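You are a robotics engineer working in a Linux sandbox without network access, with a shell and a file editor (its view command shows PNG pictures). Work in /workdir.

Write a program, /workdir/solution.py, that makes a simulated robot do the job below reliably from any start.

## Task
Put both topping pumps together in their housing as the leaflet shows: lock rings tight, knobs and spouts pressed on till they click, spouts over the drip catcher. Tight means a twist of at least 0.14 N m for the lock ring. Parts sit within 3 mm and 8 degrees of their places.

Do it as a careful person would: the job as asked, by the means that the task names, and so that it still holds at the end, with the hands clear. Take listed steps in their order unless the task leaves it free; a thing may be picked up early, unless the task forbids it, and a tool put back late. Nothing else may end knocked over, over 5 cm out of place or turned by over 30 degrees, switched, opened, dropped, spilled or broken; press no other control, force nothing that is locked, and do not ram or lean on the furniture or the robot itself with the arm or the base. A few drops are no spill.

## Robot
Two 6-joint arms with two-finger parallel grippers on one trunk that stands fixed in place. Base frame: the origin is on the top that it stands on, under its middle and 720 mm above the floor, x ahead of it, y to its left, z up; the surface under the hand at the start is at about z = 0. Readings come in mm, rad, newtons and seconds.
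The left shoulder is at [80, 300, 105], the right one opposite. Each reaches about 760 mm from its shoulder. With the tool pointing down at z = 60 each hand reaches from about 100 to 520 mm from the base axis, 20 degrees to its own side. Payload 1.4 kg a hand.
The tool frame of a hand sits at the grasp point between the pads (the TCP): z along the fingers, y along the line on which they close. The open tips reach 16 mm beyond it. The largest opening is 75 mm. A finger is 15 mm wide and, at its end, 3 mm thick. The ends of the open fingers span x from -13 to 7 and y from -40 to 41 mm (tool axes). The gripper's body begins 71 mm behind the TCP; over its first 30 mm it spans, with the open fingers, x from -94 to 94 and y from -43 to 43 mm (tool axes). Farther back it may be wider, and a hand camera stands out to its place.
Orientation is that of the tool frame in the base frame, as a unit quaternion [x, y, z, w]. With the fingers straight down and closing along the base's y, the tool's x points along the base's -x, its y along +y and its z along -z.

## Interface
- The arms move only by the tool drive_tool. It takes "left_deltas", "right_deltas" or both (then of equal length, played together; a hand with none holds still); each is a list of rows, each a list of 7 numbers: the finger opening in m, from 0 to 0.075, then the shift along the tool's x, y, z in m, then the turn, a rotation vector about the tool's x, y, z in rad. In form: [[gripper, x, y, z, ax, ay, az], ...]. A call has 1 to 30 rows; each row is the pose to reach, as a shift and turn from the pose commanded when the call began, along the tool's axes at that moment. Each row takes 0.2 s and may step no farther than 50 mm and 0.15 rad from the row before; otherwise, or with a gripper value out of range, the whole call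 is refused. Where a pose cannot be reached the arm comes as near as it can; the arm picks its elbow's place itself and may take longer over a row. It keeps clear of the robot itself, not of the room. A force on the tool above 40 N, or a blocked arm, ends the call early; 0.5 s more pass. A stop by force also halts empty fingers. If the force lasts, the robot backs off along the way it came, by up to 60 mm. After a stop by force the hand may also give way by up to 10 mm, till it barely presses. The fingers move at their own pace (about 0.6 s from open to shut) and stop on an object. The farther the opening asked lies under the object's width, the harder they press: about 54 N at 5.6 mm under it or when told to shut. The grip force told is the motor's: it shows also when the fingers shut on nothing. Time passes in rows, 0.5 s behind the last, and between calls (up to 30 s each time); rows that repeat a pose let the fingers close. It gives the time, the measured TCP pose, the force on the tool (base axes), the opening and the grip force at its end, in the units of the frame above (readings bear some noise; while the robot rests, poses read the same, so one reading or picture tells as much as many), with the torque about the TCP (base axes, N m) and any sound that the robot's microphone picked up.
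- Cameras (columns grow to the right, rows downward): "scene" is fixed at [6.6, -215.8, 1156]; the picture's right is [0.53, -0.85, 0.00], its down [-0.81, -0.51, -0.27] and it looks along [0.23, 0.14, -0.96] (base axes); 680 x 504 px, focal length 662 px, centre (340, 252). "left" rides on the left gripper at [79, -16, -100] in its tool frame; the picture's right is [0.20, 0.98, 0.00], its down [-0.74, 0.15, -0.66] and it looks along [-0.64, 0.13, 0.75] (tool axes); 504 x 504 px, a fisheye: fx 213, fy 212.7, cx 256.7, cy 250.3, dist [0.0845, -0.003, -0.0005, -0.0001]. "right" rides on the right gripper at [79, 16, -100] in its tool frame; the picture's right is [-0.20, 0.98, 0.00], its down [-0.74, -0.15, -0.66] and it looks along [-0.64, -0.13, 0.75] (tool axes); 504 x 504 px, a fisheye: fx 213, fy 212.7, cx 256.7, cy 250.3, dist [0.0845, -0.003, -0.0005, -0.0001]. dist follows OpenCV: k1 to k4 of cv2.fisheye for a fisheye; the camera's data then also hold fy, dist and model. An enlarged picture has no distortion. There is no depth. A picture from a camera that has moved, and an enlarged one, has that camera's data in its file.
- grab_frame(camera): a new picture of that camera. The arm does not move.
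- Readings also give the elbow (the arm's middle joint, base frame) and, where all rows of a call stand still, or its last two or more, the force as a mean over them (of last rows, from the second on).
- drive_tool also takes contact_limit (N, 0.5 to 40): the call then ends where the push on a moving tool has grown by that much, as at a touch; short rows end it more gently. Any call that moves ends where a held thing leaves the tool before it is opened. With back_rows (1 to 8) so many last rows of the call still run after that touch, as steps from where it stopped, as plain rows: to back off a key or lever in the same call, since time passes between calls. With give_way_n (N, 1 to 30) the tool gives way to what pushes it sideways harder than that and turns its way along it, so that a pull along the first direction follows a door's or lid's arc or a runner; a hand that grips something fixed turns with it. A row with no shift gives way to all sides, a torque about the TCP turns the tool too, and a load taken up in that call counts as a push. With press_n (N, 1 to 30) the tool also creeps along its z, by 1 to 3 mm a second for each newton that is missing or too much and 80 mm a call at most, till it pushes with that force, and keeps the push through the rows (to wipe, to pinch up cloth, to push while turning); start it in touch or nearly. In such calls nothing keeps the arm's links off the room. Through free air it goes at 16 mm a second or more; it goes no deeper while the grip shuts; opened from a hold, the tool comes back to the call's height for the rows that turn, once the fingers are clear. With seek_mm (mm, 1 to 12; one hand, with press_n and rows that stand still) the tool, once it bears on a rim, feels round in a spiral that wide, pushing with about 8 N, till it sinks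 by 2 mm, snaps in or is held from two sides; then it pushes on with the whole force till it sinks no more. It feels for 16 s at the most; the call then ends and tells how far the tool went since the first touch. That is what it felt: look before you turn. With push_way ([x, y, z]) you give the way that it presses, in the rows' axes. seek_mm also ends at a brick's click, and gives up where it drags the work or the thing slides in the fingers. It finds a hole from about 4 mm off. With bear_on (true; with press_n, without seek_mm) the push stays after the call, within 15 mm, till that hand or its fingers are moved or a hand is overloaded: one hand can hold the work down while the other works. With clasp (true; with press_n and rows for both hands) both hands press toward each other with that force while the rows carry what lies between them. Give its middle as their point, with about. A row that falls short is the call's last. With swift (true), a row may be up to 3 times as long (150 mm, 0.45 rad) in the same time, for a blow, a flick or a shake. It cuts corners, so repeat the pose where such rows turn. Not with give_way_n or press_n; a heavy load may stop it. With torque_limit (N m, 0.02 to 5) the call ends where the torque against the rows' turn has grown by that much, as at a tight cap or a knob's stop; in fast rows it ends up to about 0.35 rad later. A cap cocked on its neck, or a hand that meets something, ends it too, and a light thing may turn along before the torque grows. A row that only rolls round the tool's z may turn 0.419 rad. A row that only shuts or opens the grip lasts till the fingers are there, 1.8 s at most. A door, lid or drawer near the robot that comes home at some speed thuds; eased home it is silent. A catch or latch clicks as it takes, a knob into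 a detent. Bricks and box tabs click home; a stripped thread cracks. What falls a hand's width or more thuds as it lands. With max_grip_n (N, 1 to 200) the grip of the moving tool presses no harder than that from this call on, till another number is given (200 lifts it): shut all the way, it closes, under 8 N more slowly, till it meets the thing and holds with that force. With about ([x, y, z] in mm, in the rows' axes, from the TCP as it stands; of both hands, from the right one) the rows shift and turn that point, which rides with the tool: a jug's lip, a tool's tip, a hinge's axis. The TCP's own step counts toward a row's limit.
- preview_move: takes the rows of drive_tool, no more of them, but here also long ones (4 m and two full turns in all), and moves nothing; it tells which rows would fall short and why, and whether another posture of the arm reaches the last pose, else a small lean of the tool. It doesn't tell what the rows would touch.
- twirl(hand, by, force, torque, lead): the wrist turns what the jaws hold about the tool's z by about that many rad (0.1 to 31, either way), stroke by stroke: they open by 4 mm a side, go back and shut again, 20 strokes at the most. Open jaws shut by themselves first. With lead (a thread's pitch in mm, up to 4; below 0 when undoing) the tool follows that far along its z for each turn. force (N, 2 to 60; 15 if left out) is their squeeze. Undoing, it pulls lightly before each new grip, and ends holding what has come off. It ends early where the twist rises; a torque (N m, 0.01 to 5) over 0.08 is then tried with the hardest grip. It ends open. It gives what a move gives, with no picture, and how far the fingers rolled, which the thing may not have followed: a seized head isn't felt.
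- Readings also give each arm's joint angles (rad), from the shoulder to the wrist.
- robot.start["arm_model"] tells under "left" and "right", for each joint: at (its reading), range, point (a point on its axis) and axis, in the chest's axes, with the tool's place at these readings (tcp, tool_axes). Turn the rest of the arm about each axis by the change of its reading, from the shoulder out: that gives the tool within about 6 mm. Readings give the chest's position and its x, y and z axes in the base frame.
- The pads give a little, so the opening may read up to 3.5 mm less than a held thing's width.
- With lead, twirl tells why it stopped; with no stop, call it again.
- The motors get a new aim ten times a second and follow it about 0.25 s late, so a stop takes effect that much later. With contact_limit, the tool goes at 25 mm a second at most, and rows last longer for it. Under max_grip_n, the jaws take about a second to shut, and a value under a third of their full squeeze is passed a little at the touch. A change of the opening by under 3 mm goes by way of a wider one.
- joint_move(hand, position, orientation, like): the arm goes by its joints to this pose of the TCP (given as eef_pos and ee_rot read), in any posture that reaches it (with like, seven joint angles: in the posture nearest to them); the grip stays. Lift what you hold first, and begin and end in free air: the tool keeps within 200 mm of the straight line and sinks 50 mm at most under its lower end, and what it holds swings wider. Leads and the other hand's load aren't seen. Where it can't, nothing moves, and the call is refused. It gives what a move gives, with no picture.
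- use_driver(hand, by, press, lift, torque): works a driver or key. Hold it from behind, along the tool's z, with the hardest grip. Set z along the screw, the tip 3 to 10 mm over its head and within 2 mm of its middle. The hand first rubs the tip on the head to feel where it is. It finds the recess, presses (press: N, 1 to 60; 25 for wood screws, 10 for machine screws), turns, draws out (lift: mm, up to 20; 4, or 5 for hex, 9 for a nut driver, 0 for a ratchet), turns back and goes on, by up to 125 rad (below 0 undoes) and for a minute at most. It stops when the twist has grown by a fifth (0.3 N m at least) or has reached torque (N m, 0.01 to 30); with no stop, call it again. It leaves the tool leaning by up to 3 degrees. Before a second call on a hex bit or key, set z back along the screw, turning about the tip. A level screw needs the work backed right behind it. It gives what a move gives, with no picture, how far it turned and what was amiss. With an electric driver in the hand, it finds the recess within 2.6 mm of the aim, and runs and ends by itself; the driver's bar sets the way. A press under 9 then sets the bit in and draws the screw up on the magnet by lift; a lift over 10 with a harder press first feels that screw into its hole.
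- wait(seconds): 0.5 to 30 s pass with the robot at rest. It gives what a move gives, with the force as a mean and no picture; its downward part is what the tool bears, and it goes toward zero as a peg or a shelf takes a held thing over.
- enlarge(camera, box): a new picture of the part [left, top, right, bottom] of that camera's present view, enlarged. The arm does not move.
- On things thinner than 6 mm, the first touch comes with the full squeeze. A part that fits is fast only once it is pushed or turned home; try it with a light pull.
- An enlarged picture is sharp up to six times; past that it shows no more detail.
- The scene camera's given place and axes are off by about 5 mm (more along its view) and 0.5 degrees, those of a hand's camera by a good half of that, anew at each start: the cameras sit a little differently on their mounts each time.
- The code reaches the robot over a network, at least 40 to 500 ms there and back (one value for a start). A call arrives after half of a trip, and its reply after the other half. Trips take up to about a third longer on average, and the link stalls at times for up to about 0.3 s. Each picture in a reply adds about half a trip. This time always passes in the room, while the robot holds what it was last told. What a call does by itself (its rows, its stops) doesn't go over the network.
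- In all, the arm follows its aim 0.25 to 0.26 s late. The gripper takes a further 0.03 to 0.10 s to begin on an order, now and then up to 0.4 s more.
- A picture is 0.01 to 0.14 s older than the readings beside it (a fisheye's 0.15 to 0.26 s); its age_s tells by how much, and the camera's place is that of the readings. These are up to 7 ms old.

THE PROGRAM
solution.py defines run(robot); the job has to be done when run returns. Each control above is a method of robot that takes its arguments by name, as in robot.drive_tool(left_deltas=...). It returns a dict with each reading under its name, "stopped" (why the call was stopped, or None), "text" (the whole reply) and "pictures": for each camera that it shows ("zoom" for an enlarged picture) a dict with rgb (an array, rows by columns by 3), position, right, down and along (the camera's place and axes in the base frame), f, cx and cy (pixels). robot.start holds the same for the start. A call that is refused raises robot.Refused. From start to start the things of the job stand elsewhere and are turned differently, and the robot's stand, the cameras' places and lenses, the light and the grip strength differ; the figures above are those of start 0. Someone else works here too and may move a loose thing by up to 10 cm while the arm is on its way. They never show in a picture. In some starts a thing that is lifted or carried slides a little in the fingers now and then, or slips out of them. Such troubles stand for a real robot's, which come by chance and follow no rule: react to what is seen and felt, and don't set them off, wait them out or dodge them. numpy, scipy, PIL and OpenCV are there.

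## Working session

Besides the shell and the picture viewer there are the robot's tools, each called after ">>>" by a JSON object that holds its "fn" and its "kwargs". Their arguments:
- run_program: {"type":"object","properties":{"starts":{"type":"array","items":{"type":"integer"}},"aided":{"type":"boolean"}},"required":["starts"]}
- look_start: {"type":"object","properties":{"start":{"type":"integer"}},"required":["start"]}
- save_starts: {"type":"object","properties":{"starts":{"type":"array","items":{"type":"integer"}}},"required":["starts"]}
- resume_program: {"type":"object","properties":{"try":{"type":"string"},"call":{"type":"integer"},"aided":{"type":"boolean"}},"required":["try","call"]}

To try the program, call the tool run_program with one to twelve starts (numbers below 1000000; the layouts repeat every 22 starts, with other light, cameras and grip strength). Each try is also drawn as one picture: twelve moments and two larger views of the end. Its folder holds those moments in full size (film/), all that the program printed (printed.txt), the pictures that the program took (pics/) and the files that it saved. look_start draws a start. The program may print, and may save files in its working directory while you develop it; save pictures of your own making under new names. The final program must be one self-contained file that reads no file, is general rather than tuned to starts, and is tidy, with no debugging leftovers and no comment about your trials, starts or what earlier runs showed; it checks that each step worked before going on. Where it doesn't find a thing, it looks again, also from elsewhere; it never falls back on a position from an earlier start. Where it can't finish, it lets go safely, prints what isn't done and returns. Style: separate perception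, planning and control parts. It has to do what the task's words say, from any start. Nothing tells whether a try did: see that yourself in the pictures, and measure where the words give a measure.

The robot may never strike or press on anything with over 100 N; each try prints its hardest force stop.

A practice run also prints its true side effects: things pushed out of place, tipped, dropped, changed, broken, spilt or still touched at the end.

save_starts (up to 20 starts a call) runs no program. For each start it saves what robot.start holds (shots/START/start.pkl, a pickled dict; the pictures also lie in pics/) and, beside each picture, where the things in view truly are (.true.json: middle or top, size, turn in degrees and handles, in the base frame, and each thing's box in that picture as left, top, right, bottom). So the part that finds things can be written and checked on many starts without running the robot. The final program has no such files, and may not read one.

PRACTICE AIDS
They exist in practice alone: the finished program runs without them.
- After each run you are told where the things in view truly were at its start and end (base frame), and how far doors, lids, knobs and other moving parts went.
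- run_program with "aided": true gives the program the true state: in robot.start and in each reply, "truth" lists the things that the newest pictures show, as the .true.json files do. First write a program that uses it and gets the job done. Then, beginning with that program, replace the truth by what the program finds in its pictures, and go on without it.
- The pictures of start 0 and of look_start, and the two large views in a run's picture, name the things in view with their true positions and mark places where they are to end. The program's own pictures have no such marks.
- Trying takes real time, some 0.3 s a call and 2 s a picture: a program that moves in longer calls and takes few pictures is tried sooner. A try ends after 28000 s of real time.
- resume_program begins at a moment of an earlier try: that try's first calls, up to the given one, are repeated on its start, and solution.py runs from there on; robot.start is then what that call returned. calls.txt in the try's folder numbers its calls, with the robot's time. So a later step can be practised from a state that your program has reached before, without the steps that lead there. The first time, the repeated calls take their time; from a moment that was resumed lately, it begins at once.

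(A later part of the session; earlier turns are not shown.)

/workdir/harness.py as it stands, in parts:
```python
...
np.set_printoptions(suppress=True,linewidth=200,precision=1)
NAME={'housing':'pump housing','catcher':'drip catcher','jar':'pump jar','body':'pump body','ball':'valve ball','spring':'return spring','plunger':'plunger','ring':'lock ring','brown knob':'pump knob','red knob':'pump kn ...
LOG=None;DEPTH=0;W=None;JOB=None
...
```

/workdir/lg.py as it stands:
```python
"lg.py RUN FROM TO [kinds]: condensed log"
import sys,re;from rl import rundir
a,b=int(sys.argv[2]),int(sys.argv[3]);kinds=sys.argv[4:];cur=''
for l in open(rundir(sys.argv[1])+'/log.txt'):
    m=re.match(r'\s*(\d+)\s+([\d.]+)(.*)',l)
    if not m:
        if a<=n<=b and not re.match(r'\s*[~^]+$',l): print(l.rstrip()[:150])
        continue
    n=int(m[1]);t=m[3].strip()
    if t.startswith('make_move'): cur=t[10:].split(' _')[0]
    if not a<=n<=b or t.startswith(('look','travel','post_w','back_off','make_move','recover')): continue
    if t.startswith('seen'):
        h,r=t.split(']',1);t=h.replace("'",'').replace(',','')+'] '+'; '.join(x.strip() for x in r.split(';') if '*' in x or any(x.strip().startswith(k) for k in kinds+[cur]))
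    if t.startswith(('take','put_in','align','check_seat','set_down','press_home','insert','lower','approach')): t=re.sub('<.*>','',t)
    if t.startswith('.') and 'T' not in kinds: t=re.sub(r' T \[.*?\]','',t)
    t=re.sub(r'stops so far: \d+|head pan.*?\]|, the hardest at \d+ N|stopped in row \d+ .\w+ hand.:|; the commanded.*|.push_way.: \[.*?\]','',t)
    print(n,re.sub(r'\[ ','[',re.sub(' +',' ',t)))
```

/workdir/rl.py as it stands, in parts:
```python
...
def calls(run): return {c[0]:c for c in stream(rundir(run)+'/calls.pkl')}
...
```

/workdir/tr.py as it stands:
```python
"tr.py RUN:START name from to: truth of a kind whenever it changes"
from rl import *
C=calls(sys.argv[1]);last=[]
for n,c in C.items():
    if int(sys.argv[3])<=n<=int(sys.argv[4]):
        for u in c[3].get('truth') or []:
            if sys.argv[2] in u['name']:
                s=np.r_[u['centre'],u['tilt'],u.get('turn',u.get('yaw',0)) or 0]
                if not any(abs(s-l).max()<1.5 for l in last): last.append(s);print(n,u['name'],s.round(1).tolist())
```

```bash
cd /workdir; sed -n 120,229p src/1_perception.py; sed -n 333,425p src/1_perception.py
```

```text
                           cv2.INTER_CUBIC, borderMode=cv2.BORDER_REPLICATE)
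    return out


class View:
    """One picture: its marks as rays, and where the camera stood."""

    def __init__(self, number, camera, picture, detector, joints, opening):
        self.number, self.camera, self.picture = number, camera, picture
        self.joints, self.opening = joints, opening
        self.given = self.pose = camera_pose(picture)
        self.own = np.zeros(6)   # what the calibration leaves unexplained, in standard deviations
        self.matches = {}        # thing -> (its marks, their sightings)
        round_picture = unstretched(picture)
        mark, pixel, error, scale, trust = detector.find(round_picture["rgb"])
        seen = np.zeros(len(mark), SIGHTING)
        seen["mark"], seen["view"], seen["trust"], seen["ray"] = mark, number, trust, rays_of(round_picture, pixel)
        pixel_angle = (1 + seen["ray"][:, Z]) / 2 / picture["f"]
        seen["blur"], seen["range"] = 1.6 * error * pixel_angle / np.sqrt(trust), scale / pixel_angle
        self.seen = seen[in_picture(picture, seen["ray"], 4)]

    def sightings(self, of=None):
        """In base axes: the marks that no thing accounts for, and those of the given one."""
        free = np.ones(len(self.seen), bool)
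        for thing, (_, sightings) in self.matches.items():
            free[sightings] = thing is of
        return placed(self.seen[free], self.pose)

    def covers(self, point):
        return in_picture(self.picture, carry(inv(self.pose), point[None]), 15)[0]


def placed(sightings, pose):
    sightings = sightings.copy()
    sightings["origin"], sightings["ray"] = carry(pose, sightings["origin"]), sightings["ray"] @ pose[:3, :3].T
    return sightings


def agreement(points, sightings, slack):
    """From 0 to 1: how well each point lies on its sighting's ray, at the distance that its size suggests."""
    offset = points - sightings["origin"]
    along = np.maximum(np.einsum("...i,...i", offset, sightings["ray"]), 1)
    aside = (np.einsum("...i,...i", offset, offset) - along ** 2) / (slack ** 2 + (2 * sightings["blur"] * along) ** 2)
    amiss = (np.log(along / sightings["range"]) / RANGE_DOUBT[sightings["mark"]]) ** 2
    return np.exp(-0.5 * np.minimum(aside + amiss ** 2, 60))


def lever(offsets):
    """How points at these offsets move under a small step of their frame (n x 3 x 6)."""
    return np.concatenate([np.broadcast_to(np.eye(3), (len(offsets), 3, 3)), np.cross(offsets[:, None], np.eye(3))], -1)


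def ray_errors(points, sightings, slack=0.0):
    """The matrices that weigh a point's distance from its ray, less for strays, and those distances."""
    offset, ray = points - sightings["origin"], sightings["ray"]
    spread = np.sqrt((sightings["blur"] * norm(offset, axis=1)) ** 2 + 0.25 ** 2 + slack ** 2)
    weigh = (np.eye(3) - ray[:, :, None] * ray[:, None]) / spread[:, None, None]
    weigh /= np.sqrt(1 + ((weigh @ offset[..., None]) ** 2).sum(1, keepdims=True) / 5)
    return weigh, (weigh @ offset[..., None])[..., 0]


def best_pairs(points, marks, sightings, slack):
    """Points and sightings that are each other's best match, and how well they agree."""
    if not len(sightings) or not len(points):
        return np.zeros(0, int), np.zeros(0, int), np.zeros(0)
    table = agreement(points[:, None], sightings, slack) * (marks[:, None] == sightings["mark"])
    merit = table * np.sqrt(sightings["trust"])
    i, j = np.nonzero((table > 0.05) & (merit == merit.max(0)) & (merit == merit.max(1, keepdims=True)))
    return i, j, table[i, j]


def fit_pose(shape, pose, sightings, prior, slacks=(8, 8, 5, 3, 2, 1.5, 1.5)):
    """Fits a thing to sightings, with prior(pose) giving further equations. Gives the pose and each mark's support."""
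    sightings = sightings[np.isin(sightings["mark"], shape.mark_ids)]
    by_view = [sightings[sightings["view"] == view] for view in np.unique(sightings["view"])]
    for slack in slacks:
        points, (rows, values), support = carry(pose, shape.marks), prior(pose), np.zeros(len(shape.marks))
        for seen in by_view:
            i, j, agree = best_pairs(points, shape.mark_ids, seen, slack)
            weigh, error = ray_errors(points[i], seen[j], (slack - 1.5) / 3)
            rows = np.vstack([rows, (weigh @ lever(points[i] - pose[:3, 3])).reshape(-1, 6)])
            values = np.r_[values, -error.ravel()]
            support[i] += agree * seen["trust"][j]
        pose = nudged(pose, np.linalg.solve(rows.T @ rows + np.diag([1e-3] * 3 + [2] * 3), rows.T @ values))
    return pose, support


def near_to(expected, spread):
    """The prior that a pose lies within the given spreads of the expected one."""
    return lambda pose: (np.diag(1 / np.array(spread)), step_between(pose, expected) / spread)


def gripped(tool, in_hand):
    """The prior of a held part: it sits in the fingers as before, unless it is clearly seen to have slid."""
    def prior(pose):
        implied = pose @ inv(in_hand)
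        error = to_step(inv(tool) @ implied)
        rows = np.kron(np.eye(2), tool[:3, :3].T) @ np.vstack([lever((implied - pose)[None, :3, 3])[0], np.eye(6)[3:]])
        spread = np.hypot([1.6, 1, 1.6, 0.015, 0.045, 0.02], error / 2)
        return rows / spread[:, None], -error / spread
    return prior


def slips(in_hand):
    """A part's pose in the fingers, and those into which it may have pivoted on the pads or rolled between them."""
    axes = [np.eye(3)[Y]] + [axis for axis in in_hand[:3, Y:3].T if abs(axis[Y]) < 0.3]
    turns = [0 * UP] + [angle * axis for axis in axes for angle in (0.25, -0.25, 0.5, -0.5, 0.8, -0.8)]
    return shift(z=8) @ to_pose(np.c_[np.zeros((len(turns), 3)), turns]) @ shift(z=-8) @ in_hand


class World:
    """All that the pictures have shown: where the things are, and where the cameras and hands truly were."""

    def __init__(self, mounts):
        self.detector = Detector()
        self.cameras = {"scene": SceneCamera(), **{hand: HandCamera(hand, mounts[hand]) for hand in HANDS}}
        self.doubt = {name: np.eye(len(camera.values)) for name, camera in self.cameras.items()}
        self.memory = Equations({name: len(camera.values) for name, camera in self.cameras.items()})
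        self.things, self.views = [], []
        self.count = self.last_loss = 0   # the number of views so far, and when a thing was last lost
        self.random = np.random.default_rng(0)

    def all(self, kind):
        return [thing for thing in self.things if thing.kind == kind]

    def missing(self):
        return [kind for kind, shape in SHAPES.items() if len(self.all(kind)) < shape.count]

    def add_view(self, camera, picture, joints=None, opening=None):
        view = View(self.count, camera, picture, self.detector, joints, opening)
        self.count += 1
        self.views.append(view)
        self.register(view)
        return view

    def remember(self, keep=0):
        """Boils all but the newest views down to equations."""
        while len(self.views) > keep:
            view = self.views.pop(0)
            self.memory = self.memory.extended([view])
            self.add_equations(self.memory, view, 0.3)
            self.memory.eliminate(view)

    def loosen(self, thing, pose=None, spread=None, since=None):
        """The thing has moved, or may have: earlier pictures no longer hold it. Without a spread it rests."""
        self.memory.add([thing], *self.prior(thing)(thing.pose))
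        self.memory.eliminate(thing)
        self.memory = self.memory.extended([thing])
        thing.pose = thing.pose if pose is None else pose
        thing.belief = spread and (thing.pose, spread)
        thing.since = self.count if since is None else since
        for view in self.views:
            view.matches.pop(thing, None)

    def admit(self, thing):
        self.things.append(thing)
        self.memory = self.memory.extended([thing])

    def forget(self, thing):
        self.loosen(thing)
        self.memory.eliminate(thing)
        self.things.remove(thing)
        self.last_loss = self.count

    def shelves(self):
        """The surfaces above the table that a part may lie on: each a pose and a solid."""
        return ([(board.pose, board.shape.solids[0]) for board in self.all("left board") + self.all("right board")]
                + [(body.pose, body.shape.solids[1]) for body in self.all("body") if body.fitted])

    def floor(self, points):
        """The height of what is under each point."""
        height = np.zeros(points.shape[:-1])
        for pose, solid in self.shelves():
            over = (abs(carry(inv(pose), points)[..., :2] - solid[:2]) < solid[3:5]).all(-1)
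            height[over] = pose[Z, 3] + solid[Z] + solid[3 + Z]
        return height

    def resting(self, shape):
        """The prior of a loose thing: it touches what is under it, and mostly rests in one of its usual ways."""
        def prior(pose):
            hull = carry(pose, shape.hull)
            foot = hull[hull[:, Z] < hull[:, Z].min() + 1]
            floors = self.floor(np.vstack([foot + (x, y, 0) for x in (-4, 4) for y in (-4, 4)])) * (not shape.flat)
            drops = floors - foot[:, Z].mean()
            rows = np.vstack([lever(foot - pose[:3, 3]).mean(0)[Z], np.eye(6)[3:5]])
            values = np.r_[drops[abs(drops).argmin()], np.cross(shape.nearest_rest(pose), UP)[:2]]
            astride = np.ptp(self.floor(hull[hull[:, Z] < hull[:, Z].min() + 14])) > 0
            tilt = 1e-4 if len(shape.marks) == 1 else np.hypot(0.12 if astride else 0.008, norm(values[1:]) / 1.8)
            spread = np.array([0.02, 1e-4, 1e-4] if shape.flat else [np.hypot(0.5, min(values[0], 0) / 1.8), tilt, tilt])
            return rows / spread[:, None], values / spread
        return prior

    def prior(self, thing):
        return near_to(*thing.belief) if thing.belief else self.resting(thing.shape)

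    def landmarks(self, view):
        """The marks of all things that stood still since this view: owners, numbers, kinds of mark, places."""
        things = [thing for thing in self.things if thing.since <= view.number and not thing.hand]
        return (np.array([thing for thing in things for _ in thing.shape.marks], object),
                np.array([i for thing in things for i in range(len(thing.shape.marks))], int),
                np.array([mark for thing in things for mark in thing.shape.mark_ids], int),
                np.vstack([carry(thing.pose, thing.shape.marks) for thing in things] + [np.zeros((0, 3))]))
```

```bash
cd /workdir; sed -n 508,636p src/1_perception.py; sed -n 240,259p src/0_models.py; sed -n 280,306p src/0_models.py
```

```text
        system.add([view.camera, view, *view.matches], (weigh @ rows).reshape(3 * len(seen), -1), -error.ravel())

    def propose(self, kind, sightings):
        """The best place for a loose thing of this kind among these sightings, and its support."""
        shape, best, to_beat = SHAPES[kind], (None, 0.0), 0.0
        clear = sightings[np.isin(sightings["mark"], shape.mark_ids) & (sightings["trust"] > 0.2)]
        for pose in rough_poses(kind, clear)[:4]:
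            pose, support = fit_pose(shape, pose, sightings, self.resting(shape))
            varied = (support > 0.25).sum() >= min(len(support), 5 if len(support) > 8 else 3)
            merit = np.sqrt(1 + 3 * support).sum()
            if kind in LOOKALIKE and fit_pose(SHAPES[LOOKALIKE[kind]], pose, sightings, self.resting(shape))[1][0] > support[0]:
                continue
            if varied and support.sum() > enough_support(shape) and merit > to_beat and not self.occupied(shape, pose):
                best, to_beat = (pose, support.sum()), 1.02 * merit
        return best

    def hints(self, kind):
        """Up to three places where stray marks of a kind of thing gather."""
        seen = sightings_in(self.views)
        seen = seen[np.isin(seen["mark"], SHAPES[kind].mark_ids) & (seen["ray"][:, Z] < -0.2)]
        spots, found = np.array([at_height(sighting, 25.0)[0] for sighting in seen]).reshape(-1, 3), []
        votes = agreement(spots[:, None], seen, 30) @ seen["trust"] * on_table(spots)
        while len(found) < 3 and votes.max(initial=0) > 0.6:
            found.append(spots[votes.argmax()])
            votes *= norm(spots - found[-1], axis=1) > 110
        return found

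    def occupied(self, shape, pose):
        """Whether a thing with this pose would lie within one of another kind."""
        middle = carry(pose, shape.middle[None])
        return any(solid_distance(carry(inv(other.pose), middle), other.shape.solids)[0] < (other.shape.radius < 80)
                   for other in self.things if other.shape is not shape and not (shape.flat or other.shape.flat))

    def discover(self, views, kinds=SHAPES):
        """Adds the things that are still missing, as far as these views show them."""
        for kind in kinds:
            while kind in self.missing():
                pose, _ = self.propose(kind, sightings_in(views))
                if pose is None:
                    break
                self.admit(Thing(kind, pose, views[0].number))
                for view in views:
                    self.match(view, 3)

    def revise(self, views):
        """Follows the things that these views show somewhere else than before. Gives them."""
        moved = []
        for thing in self.things:
            if thing.fitted or thing.hand or not any(view.covers(thing.middle) for view in views):
                continue
            seen = sightings_in(views, thing)
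            seen = seen[norm(np.cross(thing.middle - seen["origin"], seen["ray"]), axis=1) < 140 + 2 * thing.shape.radius]
            to_beat = 1.5 * support_for(thing, views) + 0.3
            if seen["trust"] @ np.isin(seen["mark"], thing.shape.mark_ids) < to_beat:
                continue
            pose, support = self.propose(thing.kind, seen)
            if support > to_beat and norm(carry(pose, thing.shape.middle[None]) - thing.middle) < 140 + thing.shape.radius:
                motion = pose @ inv(thing.pose)
                for part in self.things:
                    if part.fitted and thing.kind == "housing":
                        self.loosen(part, motion @ part.pose, SEATED, views[0].number)
                self.loosen(thing, pose, since=views[0].number)
                moved.append(thing)
                for view in views:
                    self.match(view, 3)
        return moved

    def follow(self, part, views, guesses):
        """Fits a part that isn't on the table. Each guess is a pose and a prior; the first is the expected one."""
        seen = sightings_in(views, part)
        part.pose, support = fit_pose(part.shape, guesses[0][0], seen, guesses[0][1], (4, 4, 3, 2, 1.5, 1.5))
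        to_beat = 1.3 * support.sum() + 0.8
        for pose, prior in guesses:
            pose, support = fit_pose(part.shape, pose, seen, prior, FAR_SLACKS)
            if support.sum() > to_beat:
                part.pose, to_beat = pose, 1.1 * support.sum()
        for view in views:
            i, j, _ = best_pairs(carry(part.pose, part.shape.marks), part.shape.mark_ids, placed(view.seen, view.pose), 3)
            if part.hand:
                view.seen = np.delete(view.seen, j)
            self.match(view)

    def astray(self, part, seat, play, views, evidence):
        """The pose of a part that these views show off its seat with so much evidence, or None."""
        shape, seen = part.shape, sightings_in(views, part)
        seen = seen[norm(np.cross(part.middle - seen["origin"], seen["ray"]), axis=1) < 250]
        seated = fit_pose(shape, seat, seen, near_to(seat, np.array(SEATED) / 10), (0.6 * play,))[1].sum()
        near, near_support = fit_pose(shape, seat, seen, near_to(seat, ADRIFT), FAR_SLACKS)
        for pose, support in sorted([(near, near_support.sum() + 0.3), self.propose(part.kind, seen)], key=lambda p: -p[1]):
            if support > 1.6 * seated + evidence:
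                return pose
        return None


LOOKALIKE = {"brown knob": "red knob", "red knob": "brown knob"}
FAR_SLACKS = (20, 20, 14, 10, 8, 5, 3, 2, 1.5, 1.5)
# How far a part in the housing may be from where it is expected: three shifts and three turns.
SEATED = (1.5, 1.5, 1.0, 0.01, 0.01, 0.02)
SCREWED = (1.5, 1.5, 3.0, 0.01, 0.01, 0.02)
SWIVELLING = (1.5, 1.5, 1.0, 0.01, 0.01, 0.5)
ADRIFT = (5.0, 5.0, 5.0, 0.1, 0.1, 0.1)


def sightings_in(views, of=None):
    return np.concatenate([view.sightings(of) for view in views] + [np.zeros(0, SIGHTING)])


def support_for(thing, views):
    """About how many of its marks these views show where they should be."""
    support = 0.0
    for view in views:
        seen = view.sightings(thing)
        _, j, agree = best_pairs(carry(thing.pose, thing.shape.marks), thing.shape.mark_ids, seen, 1.5)
        support += agree @ seen["trust"][j]
    return support


def at_height(sighting, heights):
    return sighting["origin"] + np.outer((heights - sighting["origin"][Z]) / sighting["ray"][Z], sighting["ray"])


def enough_support(shape):
    return min(0.65 * len(shape.marks), 2.2)


def on_table(points):
    return (points[..., X] > -150) & (points[..., X] < 700) & (abs(points[..., Y]) < 900)


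                 flat=True)


def knob_shape(cap):
    return Shape(1, [(cap, (0, 0, 26)), ("knob foot", (0, 0, 0))], [post(9, 0, 12), post(18, 12, 25)],
                 rests=[(0, 0, 1), (1, 0, 0), (0, 0, -1)], symmetry=0)


SHAPES = {
    "housing": Shape(1, corners("outer corner", 100, (-33.7, 99), 82) + corners("inner corner", 82.2, (-24, 88.9), 82)
                     + corners("tray corner", 100, (-99,), 10.7)
                     + [("brown label", (-51.9, -34, 57.1)), ("red label", (51.9, -34, 57.1))],
                     [block(-100, 100, -33.7, 99, 0, 82), block(-100, 100, -99, -33.7, 0, 10.7)], flat=True),
    "left board": board_shape(-1),
    "right board": board_shape(1),
    "leaflet": Shape(1, [("step 1", (-200.6, 46.4, 252.9)), ("step 4", (200.6, 46.4, 252.9)), ("step 7", (2, 0.2, 169.7)),
                         ("step 10", (-98.9, -46.6, 85.5)), ("plan view", (103, -45.2, 87.9))],
                     [block(-212, 212, -97 + z * 0.556, 100, 0, z + 12) for z in range(0, 284, 12)], flat=True),
    "jar": Shape(2, corners("jar rim", 27.3, (-53.3, 53.3), 100) + corners("jar foot", 27.5, (-53.7, 53.7), 0.5),
                 tub(29, 55, 100, 2.2), rests=[(0, 0, 1), (1, 0, 0), (-1, 0, 0)], symmetry=2),
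LIFT = 45.0   # a part is lifted straight off the table by this much


@dataclass(eq=False)
class Thing:
    kind: str
    pose: np.ndarray
    since: int = 0               # the first picture that shows it where it is now
    belief: tuple = None         # (pose, spread): what is known of its place without pictures
    fitted: bool = False         # it has been put into the housing
    hand: str = None             # the hand that holds it
    in_hand: np.ndarray = None   # its pose in that hand's tool frame
    width: float = 0.0           # between the fingers that hold it
    lift: float = LIFT           # how far it must rise to come free
    screwed: float = 0.0         # how far a ring has been turned on
    failed_grasps: list = field(default_factory=list)
    stopovers: tuple = ()        # the places where it is planned to get a new grip

    @property
    def shape(self):
        return SHAPES[self.kind]

    @property
    def middle(self):
        return self.pose[:3, :3] @ self.shape.middle + self.pose[:3, 3]
```

```bash
cd /workdir; grep -n -i -A9 "def catcher" models.py | head -30; grep -n -i -A16 "def housing" models.py | head -30; for s in 131 117 129; do grep "plan <catcher" runs/020_start$s/log.txt | cut -c1-150; done; tail -3 label.log
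```

```text
 341  515.6  plan <catcher right from [ 373. -317.    8.] to [250. 167.   6.] w40.4 g[  0.  -11.1  22.8] gz[-0.  -0.2 -1. ] tilt 10/10> 0.3s
 348  526.5  plan <catcher right from [ 373. -318.   10.] to [250. 167.   6.] w34.0 g[-73.    1.9  22.8] gz[-0.  -0.2 -1. ] tilt 10/10> 0.1s
 375  566.4  plan <catcher right from [250. 163.  25.] to [250. 167.   6.] w37.0 g[-70.8   1.8  23.3] gz[ 0.  -0.2 -1. ] tilt 15/12> 0.1s
 384  575.0  plan <catcher right from [252. 166.  28.] to [250. 167.   6.] w37.0 g[-71.2   1.8  21.4] gz[ 0.  -0.2 -1. ] tilt 13/12> 0.1s
 396  585.9  plan <catcher right from [252. 171.  31.] to [138. -81.   0.] w37.0 g[-71.    1.9  21.5] gz[ 0.  -0.2 -1. ] tilt 13/12> 0.6s
 411  619.2  plan <catcher right from [138. -85.  10.] to [250. 167.   6.] w40.4 g[ 0.   1.9 22.8] gz[-0.  -0.2 -1. ] tilt 10/10> 0.2s
 593  935.8  plan <catcher right from [ 514. -281.    8.] to [ 133. -121.    0.] w40.4 g[-0.  -1.4 19.9] gz[ 0.   0.2 -1. ] tilt 10/10> 1.2s
 601  949.1  plan <catcher right from [ 513. -281.   10.] to [ 130. -118.    0.] w52.0 g[-1.4  0.  19.9] gz[ 0.2  0.  -1. ] tilt 10/10> 0.8s
 626  983.1  plan <catcher left from [ 131. -115.    9.] to [353. 183.   6.] w40.4 g[  0.  -11.1  22.8] gz[-0.  -0.2 -1. ] tilt 10/10> 0.2s
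 268  429.1  plan <catcher right from [ 331. -724.    9.] to [ 414. -287.    6.] w40.4 g[-0.  -6.8 20.7] gz[ 0.   0.6 -0.8] tilt 38/38> 0.2s
 276  443.9  plan <catcher right from [ 338. -734.   10.] to [ 414. -287.    6.] w40.4 g[-38.   -0.8  20.7] gz[ 0.   0.6 -0.8] tilt 38/38> 0.1s
leaflet [609. 156.  -3.] 0.14 {'red': 0.03, 'bro': 0.34} 020:131 250 views 682 crops 12416 labels
leaflet [600. 162.  -7.] 0.15 {'red': 0.07, 'bro': 0.3} 020:117 366 views 1044 crops 20468 labels
leaflet [ 636. -188.    2.] 0.13 {'bro': 0.36, 'red': 0.05} 020:129 173 views 453 crops 6405 labels
```

```bash
cd /workdir; grep -n -i "catcher\|housing" models.py | cut -c1-330| head; python3 lg.py 020:131 341 440 | grep -v "align\|lower 1\|approach" | cut -c1-120; python3 tr.py 020:131 catcher 341 440 | sed 's/drip catcher //' | tr '\n' ';'
```

```text
27: housing=dict(w=100,y0=-35,y1=99,h=82,ix=82.5,iy0=-25,iy1=89,fx=79.5,fy0=-22.5,fy1=86.5,fz=4,dx=22,dz=30,tz=3,lz=8,ty=-99,tx=92,ty0=-95.5,ty1=-41,lx0=10,lx1=92,lz0=40,lz1=72),
36: catcher=dict(x=90,y=26,h=19,t=2,r=4,bx=89,by=25,pitch=19,rz=18),
49:    if base=='housing':
59:    if base=='catcher':
341 seen [s29 r20 l41 l59] 
341 plan <catcher right from [373. -317. 8.] to [250. 167. 6.] w40.4 g[0. -11.1 22.8] gz[-0. -0.2 -1. ] tilt 10/10> 0.3s
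341 take 
342 . r 15 [378. -311.9 74.9] F [1.9 0.4 0. ] w 67.4
343 seen [r23] 
344 . r 6 [372.5 -318.8 33.2] F [2.2 1.2 8.6] w 67.4
345 . r 6 [374.7 -314. 76.1] F [-0.8 0.9 0.5] w 67.4
348 seen [s5 l15 r23] 
348 SETBACK the fingers didn't get round the catcher
348 plan <catcher right from [373. -318. 10.] to [250. 167. 6.] w34.0 g[-73. 1.9 22.8] gz[-0. -0.2 -1. ] tilt 10/10> 0.1
349 . l 18 [273.2 306.8 202.7] F [1.1 1.1 1.8] w 43.1
349 take 
350 . r 4 [333.2 -252.2 73.6] F [2. 0.1 -0.6] w 61.5
351 seen [r23] 
352 . r 6 [325.6 -256.9 24.5] F [0.6 0.9 0.5] w 61.5
353 seen [r16] 
354 . r 3 [325.5 -257.8 22.4] F [0.6 0.5 0.8] w 61.5
355 seen [r16] 
356 . r 1 {'max_grip_n': 50} [325.4 -258.2 21.9] F [-0.1 0.3 1.2] w 37.0
357 . r 5 [325.3 -259. 64.2] F [-2. 0. -1.2] w 37.0
357 put_in catcher 0
358 . r 30 [194. 97.6 172.1] F [0.1 -2.1 -2. ] w 37.0
359 . r 7 [240.8 113.5 61.8] F [-0.1 -1. -0.5] w 37.0
359 rub_in catcher <catcher right from [373. -318. 10.] to [250. 167. 6.] w34.0 g[-73. 1.9 22.8] gz[-0. -0.2 -1. ] tilt 
362 seen [s11 l27 r15] *catcher [-0.7 0.7 -0.4] 1/1
363 . r 3 [240.2 115.1 59.1] F [0.5 -1.7 -0.5] w 37.0
366 seen [s9 l26 r14] *catcher [-1.2 0.9 0.8] 1/1
367 . r 3 [238.5 116. 55.9] F [0.3 0.3 -0.9] w 37.0
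370 seen [s8 l26 r15] *catcher [-1.4 0.3 0.5] 2/1
371 . r 9 [238.4 114.4 53.9] F [-0.3 1.3 5.1] w 37.0
372 . r 3 [237.7 111.8 54.3] F [-0.3 -0.5 -1.3] w 37.0
372 SETBACK it didn't go in
375 seen [s6 l28 r16] *catcher [-0.7 0.3 0.3] 2/5
375 check_seat body 0 _
375 plan <catcher right from [250. 163. 25.] to [250. 167. 6.] w37.0 g[-70.8 1.8 23.3] gz[0. -0.2 -1. ] tilt 15/12> 0.1s
375 put_in catcher 0
376 . r 3 [237.7 116.9 58.2] F [0.1 -0.7 -0.8] w 37.0
376 rub_in catcher <catcher right from [250. 163. 25.] to [250. 167. 6.] w37.0 g[-70.8 1.8 23.3] gz[0. -0.2 -1. ] tilt 1
379 seen [s8 l29 r18] *catcher [-1.2 0.2 -0.1] 0/3
380 . r 6 [239.9 116.4 51.3] F [-0.2 -0.8 1.9] w 37.0
380 -> lower 9.977233988675799
381 . r 3 [239.9 114.5 54.5] F [-0.4 1. -2.1] w 37.0
381 SETBACK it didn't go in
384 seen [s7 l29 r14] *catcher [-0.2 0.4 1. ] 1/3
384 check_seat body 0 _
384 plan <catcher right from [252. 166. 28.] to [250. 167. 6.] w37.0 g[-71.2 1.8 21.4] gz[0. -0.2 -1. ] tilt 13/12> 0.1s
384 put_in catcher 0
384 rub_in catcher <catcher right from [252. 166. 28.] to [250. 167. 6.] w37.0 g[-71.2 1.8 21.4] gz[0. -0.2 -1. ] tilt 1
387 seen [s7 l28 r14] *catcher [0.5 -0.7 1.5] 2/3
388 . r 3 [237.2 115.9 54.1] F [-0.7 -0.8 -1.8] w 37.0
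391 seen [s8 l26 r14] *catcher [0.6 0.1 1.7] 2/2
392 . r 8 [239.1 118.6 51.7] F [0.3 0.4 1.6] w 37.0
393 . r 4 [239.6 118.9 55.5] F [0.2 -0.3 -0.6] w 37.0
393 SETBACK it didn't go in
396 seen [s8 l26 r17] *catcher [-0.4 0.3 1.2] 2/4
396 check_seat body 0 _
396 plan <catcher right from [252. 171. 31.] to [138. -81. 0.] w37.0 g[-71. 1.9 21.5] gz[0. -0.2 -1. ] tilt 13/12> 0.6s
397 . l 30 [-64.2 86.6 185.7] F [-0.8 0.4 1.7] w 43.1
398 . l 1 [-64.9 87.4 184.8] F [-0.3 0.3 0.4] w 43.1
398 set_down 
399 . r 30 [57.8 -154.7 131. ] F [0.7 0.6 0.3] w 37.0
400 . r 14 [146.1 7.3 71.8] F [0.1 -0.1 -0.9] w 37.0
400 lower 45.0 -1.5
403 seen [s4 l6 r15] *catcher [-0.9 -1.5 0.9] 1/2
404 . r 8 [146.9 6.5 52. ] F [-1.2 -0.7 -0.5] w 37.0
405 . r 5 [146.9 6.4 27.3] F [-2.4 -2.4 1.8] w 37.0
405 -> lower 2.810612845657918
405 let_go catcher
406 . r 2 [148.8 6. 27.5] F [0.6 4.2 2.8] w 37.0
407 . r 1 [148.6 6.2 27.3] F [-0.2 -0.2 0.5] w 65.1
408 . r 6 [161.4 1.4 77.8] F [0.6 0.1 0.1] w 65.1
411 seen [s10 l15 r22] 
411 -> make_move False
411 plan <catcher right from [138. -85. 10.] to [250. 167. 6.] w40.4 g[0. 1.9 22.8] gz[-0. -0.2 -1. ] tilt 10/10> 0.2s
412 . l 25 [336.7 244.7 232.3] F [-1.1 0.4 -1.2] w 43.1
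412 take 
413 . r 4 [148.1 -73. 80.3] F [0.8 0.7 0.6] w 51.2
414 seen [r25] 
415 . r 6 [140. -68. 26.7] F [0.3 0.3 2.6] w 51.2
416 seen [r15] 
417 . r 3 [139.6 -67.9 26.5] F [0.9 1.1 4.8] w 51.2
418 seen [r15] 
419 . r 1 {'max_grip_n': 50} [138.5 -68.5 26.1] F [-0.3 -1.2 2.9] w 38.3
420 . r 6 [138.6 -71.8 66.4] F [-0.1 -0.2 -1.6] w 38.3
420 put_in catcher 0
421 . r 30 [221.5 87.6 256.5] F [-0.2 -3.5 -3.6] w 38.3
422 . r 16 [233.6 187.6 65.4] F [-1.2 -1.3 -1. ] w 38.3
422 rub_in catcher <catcher right from [138. -84. 10.] to [250. 167. 6.] w40.4 g[0. 1.9 22.8] gz[-0. -0.2 -1. ] tilt 10/
425 seen [s5 l15 r16] *catcher [0.3 0.6 0. ] 1/1
426 . r 3 [234.5 185.9 60.5] F [-0.1 -0.6 -0.2] w 38.3
429 seen [s4 l14 r16] *catcher [0. 0.4 0.4] 0/0
430 . r 6 [235.2 187.1 49.5] F [-0.7 2. 2.1] w 38.3
430 -> lower 5.331374195163878
431 . r 18 [235.5 187.6 49.9] F [-0.1 1.7 3.3] w 38.3
431 let_go catcher
432 . r 2 [233. 188.1 50.2] F [0.6 5.4 3.1] w 38.3
433 . r 1 [234.1 187.6 49.2] F [-0.2 -0. 1.4] w 49.9
434 . r 6 [226.8 184.8 93. ] F [0.3 1.2 0.7] w 50.0
437 seen [s5 l13 r26] 
437 check_seat catcher 0 _
437 check_seat body 0 _
437 point_spout spout -1
437 inspect [280.4 218.1 144.9]
438 . r 11 [203. 178.6 237.4] F [0.6 0.5 0.5] w 50.0
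341 [375.0, -314.0, 10.0, 0.0, -44.0];357 [374.0, -313.0, 51.0, 1.0, -44.0];358 [204.0, 153.0, 154.0, 10.0, 93.0];359 [252.0, 166.0, 35.0, 1.0, 91.0];363 [254.0, 166.0, 32.0, 1.0, 91.0];367 [252.0, 167.0, 28.0, 1.0, 91.0];371 [251.0, 166.0, 26.0, 5.0, 91.0];372 [251.0, 163.0, 25.0, 5.0, 91.0];376 [250.0, 169.0, 31.0, 3.0, 91.0];380 [253.0, 169.0, 25.0, 3.0, 91.0];381 [253.0, 166.0, 27.0, 3.0, 90.0];388 [249.0, 168.0, 27.0, 2.0, 90.0];393 [253.0, 171.0, 30.0, 4.0, 90.0];399 [124.0, -210.0, 119.0, 3.0, -32.0];400 [140.0, -76.0, 54.0, 2.0, -97.0];404 [140.0, -78.0, 35.0, 1.0, -98.0];405 [140.0, -78.0, 10.0, 1.0, -98.0];407 [140.0, -82.0, 10.0, 0.0, -99.0];420 [139.0, -83.0, 49.0, 0.0, -99.0];421 [232.0, 79.0, 225.0, 26.0, 73.0];422 [248.0, 169.0, 35.0, 1.0, 92.0];426 [249.0, 167.0, 30.0, 0.0, 91.0];430 [250.0, 168.0, 19.0, 1.0, 91.0];
```

```bash
cd /workdir; sed -n 49,64p models.py | cut -c1-260; python3 rl.py 020:131 377 378 379 347 435 436 -n -s=0.8
```

```text
    if base=='housing':
        add(loft([rr(-p.w,p.w,p.y0,p.y1,0),rr(-p.w,p.w,p.y0,p.y1,p.h),rr(-p.ix,p.ix,p.iy0,p.iy1,p.h),rr(-p.fx,p.fx,p.fy0,p.fy1,p.dz),rr(-p.fx,p.fx,p.fy0,p.fy1,p.fz)],1,1),'steel')
        add(box(-p.dx,p.dx,p.fy0,p.fy1,p.fz,p.dz),'steel')
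        add(loft([rr(-p.w,p.w,p.ty,p.y0,0),rr(-p.w,p.w,p.ty,p.y0,p.lz),rr(-p.tx,p.tx,p.ty0,p.ty1,p.lz),rr(-p.tx+1,p.tx-1,p.ty0+.5,p.ty1-.5,p.tz)],1,1),'steel')
        add(box(p.lx0,p.lx1,p.y0-.3,p.y0,p.lz0,p.lz1),'redlabel');add(box(-p.lx1,-p.lx0,p.y0-.3,p.y0,p.lz0,p.lz1),'brownlabel')
        if not fit:
            add(loft([rr(-p.w-.05,p.w+.05,p.y0-.05,p.y1+.05,z) for z in (p.dz-.15,p.dz+.15)]),'seam')
            add(loft([rr(-p.w-.05,p.w+.05,p.ty-.05,p.y0,z) for z in (p.tz-.3,p.tz+.3)]),'seam')
    if base=='jar':
        add(loft([rr(-p.bx+1,p.bx-1,-p.by+1,p.by-1,0,p.r),rr(-p.bx,p.bx,-p.by,p.by,1.5,p.r),rr(-p.x,p.x,-p.y,p.y,p.h,p.r),rr(-p.x+p.t,p.x-p.t,-p.y+p.t,p.y-p.t,p.h,p.r*.6),rr(-p.bx+p.t,p.bx-p.t,-p.by+p.t,p.by-p.t,3,p.r*.6)],1,1),'white')
    if base=='catcher':
        add(loft([rr(-p.bx,p.bx,-p.by,p.by,0,p.r),rr(-p.x,p.x,-p.y,p.y,p.h,p.r),rr(-p.x+p.t,p.x-p.t,-p.y+p.t,p.y-p.t,p.h,p.r*.6),rr(-p.bx+p.t,p.bx-p.t,-p.by+p.t,p.by-p.t,2,p.r*.6)],1,1),'black')
        for i in range(-4,5): add(box(i*p.pitch-1.2,i*p.pitch+1.2,-p.y+p.t,p.y-p.t,2,p.rz),'black')
    if base=='body':
        add(rev([(p.r-1.5,0),(p.r,1.5),(p.r,p.pz-p.pt)],(0,p.ny,0),caps=(1,0)),'steel')
        add(rev([(p.r+.01,p.pz-.001),(p.r,p.pz),(p.r,p.h-.4),(p.r-.4,p.h),(p.rc,p.h),(p.ri,p.h-2),(p.ri,6)],(0,p.ny,0),caps=(0,1)),'steel')
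```

View /tmp/m.png

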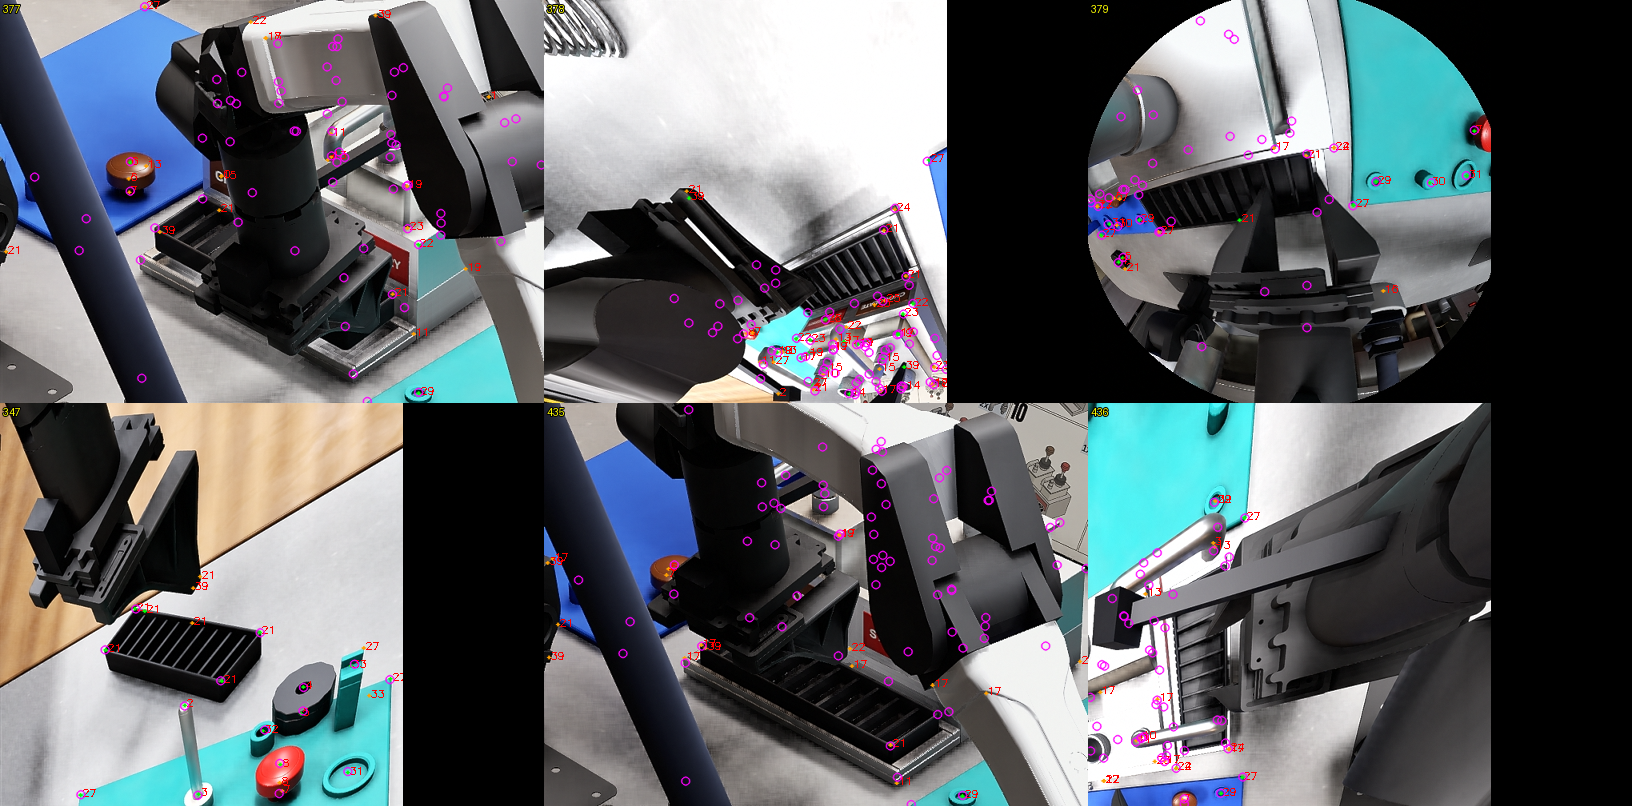

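```bash
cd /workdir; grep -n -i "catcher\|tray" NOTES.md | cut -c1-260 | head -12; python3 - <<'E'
from rl import *
import cv2
out=[]
for r,n,(x,y,s) in (('020:131',435,(400,310,70)),('020:131',377,(480,340,70))):
    C=calls(r);p=list(C[n][3]['pictures'].values())[0]['rgb'];im=cv2.imdecode(np.frombuffer(p,np.uint8),1)
    out.append(cv2.resize(im[y-s:y+s,x-s:x+s],(700,700),interpolation=cv2.INTER_CUBIC))
cv2.imwrite('/tmp/m.png',(255*(np.hstack(out)[...,::-1]/255.)**.7).astype('u1'))
print([u for u in C[435][3]['truth'] if 'catcher' in u['name'] or 'housing' in u['name']])
E
```

```text
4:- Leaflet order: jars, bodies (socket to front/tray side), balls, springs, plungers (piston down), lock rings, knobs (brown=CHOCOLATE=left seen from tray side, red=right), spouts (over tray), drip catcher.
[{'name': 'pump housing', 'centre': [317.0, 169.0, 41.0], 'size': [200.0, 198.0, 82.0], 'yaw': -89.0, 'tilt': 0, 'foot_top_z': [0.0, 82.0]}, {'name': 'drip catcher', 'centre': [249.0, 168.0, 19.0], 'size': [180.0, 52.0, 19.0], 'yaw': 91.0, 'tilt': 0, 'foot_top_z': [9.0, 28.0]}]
```

View /tmp/m.png

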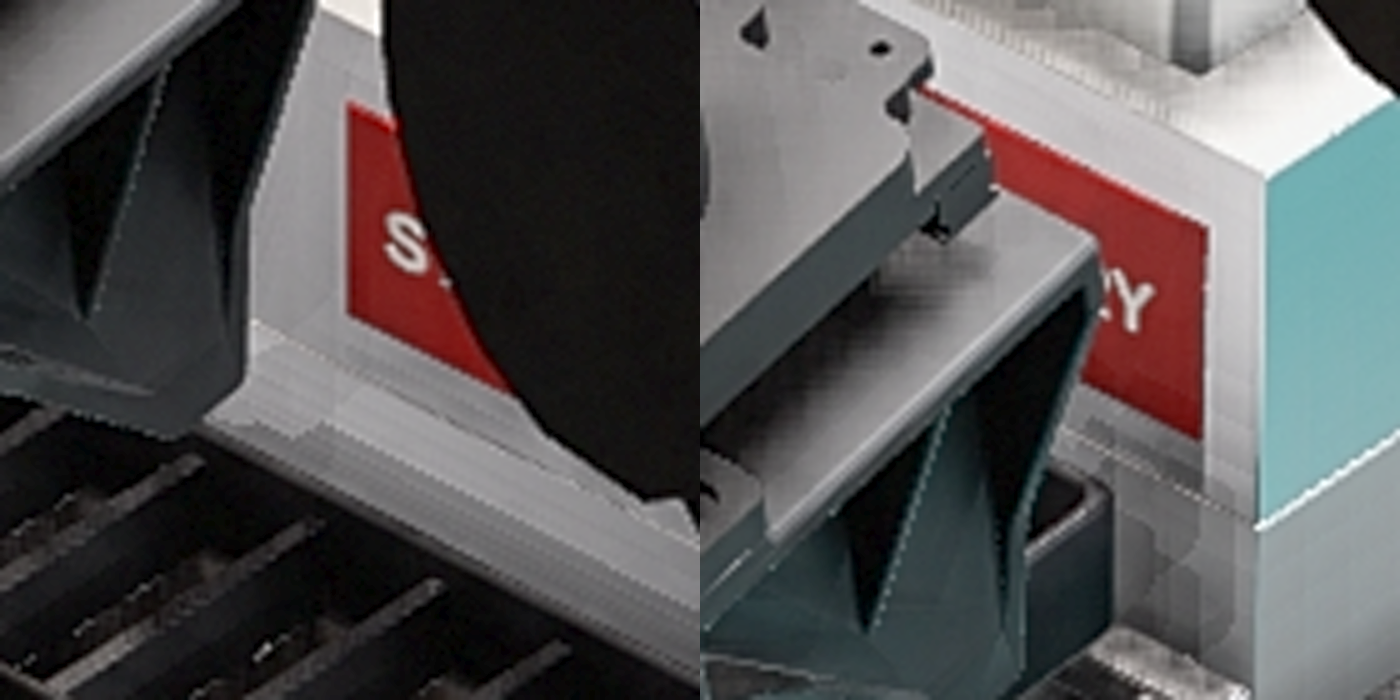

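```bash
cd /workdir; python3 - <<'E'
from rl import *
import cv2,glob
out=[]
C=calls('020:131')
for n,(x,y,s) in ((435,(470,430,70)),(377,(470,430,70))):
    p=list(C[n][3]['pictures'].values())[0]['rgb'];im=cv2.imdecode(np.frombuffer(p,np.uint8),1)
    out.append(cv2.resize(im[y-s:y+s,x-s:x+s],(600,600),interpolation=cv2.INTER_CUBIC))
C=calls('020:129')
ns=[n for n in C if C[n][1]=='enlarge'];print(ns[-24:])
cv2.imwrite('/tmp/m.png',(255*(np.hstack(out)[...,::-1]/255.)**.7).astype('u1'))
E
python3 lg.py 020:129 276 330 | grep -v "align\|lower 1\|approach" | cut -c1-120 | tail -32;python3 tr.py 020:129 catcher 276 440 | sed 's/drip catcher //' | tr '\n' ';'; python3 tr.py 020:117 catcher 626 660 | sed 's/drip catcher //' | tr '\n' ';'; python3 tr.py 020:129 housing 276 440;  python3 tr.py 020:117 housing 600 700; grep -l rub_in runs/*/log.txt
```

```text
[210, 211, 214, 215, 221, 222, 227, 228, 251, 252, 257, 258, 267, 274, 275, 287, 288, 291, 292, 299, 300, 304, 305, 306]
280 . r 6 [355.5 -702.7 10.6] F [-0.6 1.2 1.7] w 51.0
281 seen [r2] spring [-1.8 2.5 0.8] 1/0; ring [-2. -2.8 0.8] 0/0; catcher [-0.7 -3.5 -0.2] 0/0; spout [-1.5 8.4 13.3] 96
282 . r 3 [357.9 -707. 10.7] F [0.8 -0.4 0.2] w 51.0
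283 seen [r2] spring [-1.9 2.4 0.8] 1/0; ring [-1.8 -2.9 0.8] 0/0; catcher [-1.4 -2.7 -0.3] 0/0; spout [-1.5 8.5 13.3] 9
284 . r 1 {'max_grip_n': 50} [357.9 -707.1 10.6] F [0. 0. 0.5] w 38.1
285 . r 6 [357.7 -707.5 48.3] F [-0.5 0.1 -1.3] w 38.1
285 put_in catcher 0
286 . r 30 [353.5 -293.5 46.1] F [0. 0.3 -1.3] w 38.1
286 rub_in catcher <catcher right from [338. -734. 10.] to [414. -287. 6.] w40.4 g[-38. -0.8 20.7] gz[0. 0.6 -0.8] tilt 
289 seen [s5 l13 r9] spring [-1.7 2.4 0.8] 1/0; ring [-2.1 -2.7 0.8] 0/0; *catcher [0.8 -2. -1.9] 0/1; spout [-1.4 8.2 1
290 . r 3 [355.7 -293.2 43.5] F [-1.6 0.6 -1.3] w 38.1
293 seen [s6 l13 r8] spring [-1.7 2.4 0.8] 1/0; ring [-2.1 -2.7 0.8] 0/0; *catcher [0.6 -1.7 -2.4] 1/1; spout [-1.5 8.2 
294 . r 6 [361. -295.1 32.7] F [-0.5 0.4 1.4] w 38.1
294 -> lower 5.37985162681019
295 . r 18 [365.6 -293.1 31.6] F [1.3 1.4 2.5] w 38.1
295 let_go catcher
296 . r 2 [364.6 -294.7 31.8] F [2.1 -0.8 1.9] w 38.1
297 . r 1 [364.5 -295.1 31.6] F [0.8 0.1 0.6] w 50.2
298 . r 5 [365.5 -317.7 65.2] F [-0.5 0.6 -0.9] w 50.2
301 seen [s8 l14 r16] spring [-1.7 2.4 0.8] 1/0; ring [-1.9 -2.7 0.8] 0/0; spout [-1.5 8.4 13.3] 96/17; catcher [-2.1 0.
301 check_seat catcher 0 _
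301 inspect [418.8 -287.2 5.7]
302 . r 30 [452.9 -340. 161.1] F [-4.1 -0.1 -1.8] w 50.2
303 . r 1 [452.8 -340.2 161.3] F [-1.1 -0.1 -1. ] w 50.2
307 seen [s12 l9 r19 r33] spring [-1.8 2.4 0.8] 1/0; plunger [2.2 -3. -0. ] 0/0; ring [-2. -2.6 0.8] 0/0; spout [-1.5 8.
307 check_seat body 0 _
307 clear_hands
308 . l 29 [82.8 616.6 335.1] F [-0.2 -1.7 -3.2] w 40.0
309 . r 14 [78.5 -613.1 336.6] F [0.8 0.1 -0.1] w 50.2
310 . l 3 [82.5 612.6 336.5] F [0.4 0. -1. ] w 40.0
311 . r 3 [80.6 -611.3 338.7] F [1.1 -2.8 3.9] w 50.2
311 END cpu 78.893548049 5
276 [312.0, -737.0, 10.0, 0.0, -151.0];284 [316.0, -737.0, 10.0, 0.0, -151.0];285 [315.0, -738.0, 46.0, 1.0, -151.0];286 [391.0, -294.0, 35.0, 1.0, 6.0];290 [393.0, -293.0, 32.0, 1.0, 7.0];294 [399.0, -295.0, 22.0, 2.0, 8.0];295 [404.0, -293.0, 23.0, 3.0, 7.0];296 [402.0, -294.0, 22.0, 2.0, 7.0];626 [135.0, -113.0, 10.0, 0.0, -70.0];637 [134.0, -113.0, 49.0, 1.0, -70.0];638 [353.0, 187.0, 31.0, 0.0, -88.0];641 [355.0, 187.0, 19.0, 0.0, -87.0];276 pump housing [388.0, -228.0, 41.0, 0.0, 7.0]
600 pump housing [287.0, 183.0, 41.0, 0.0, 92.0]
runs/020_start117/log.txt
runs/020_start129/log.txt
runs/020_start131/log.txt
```

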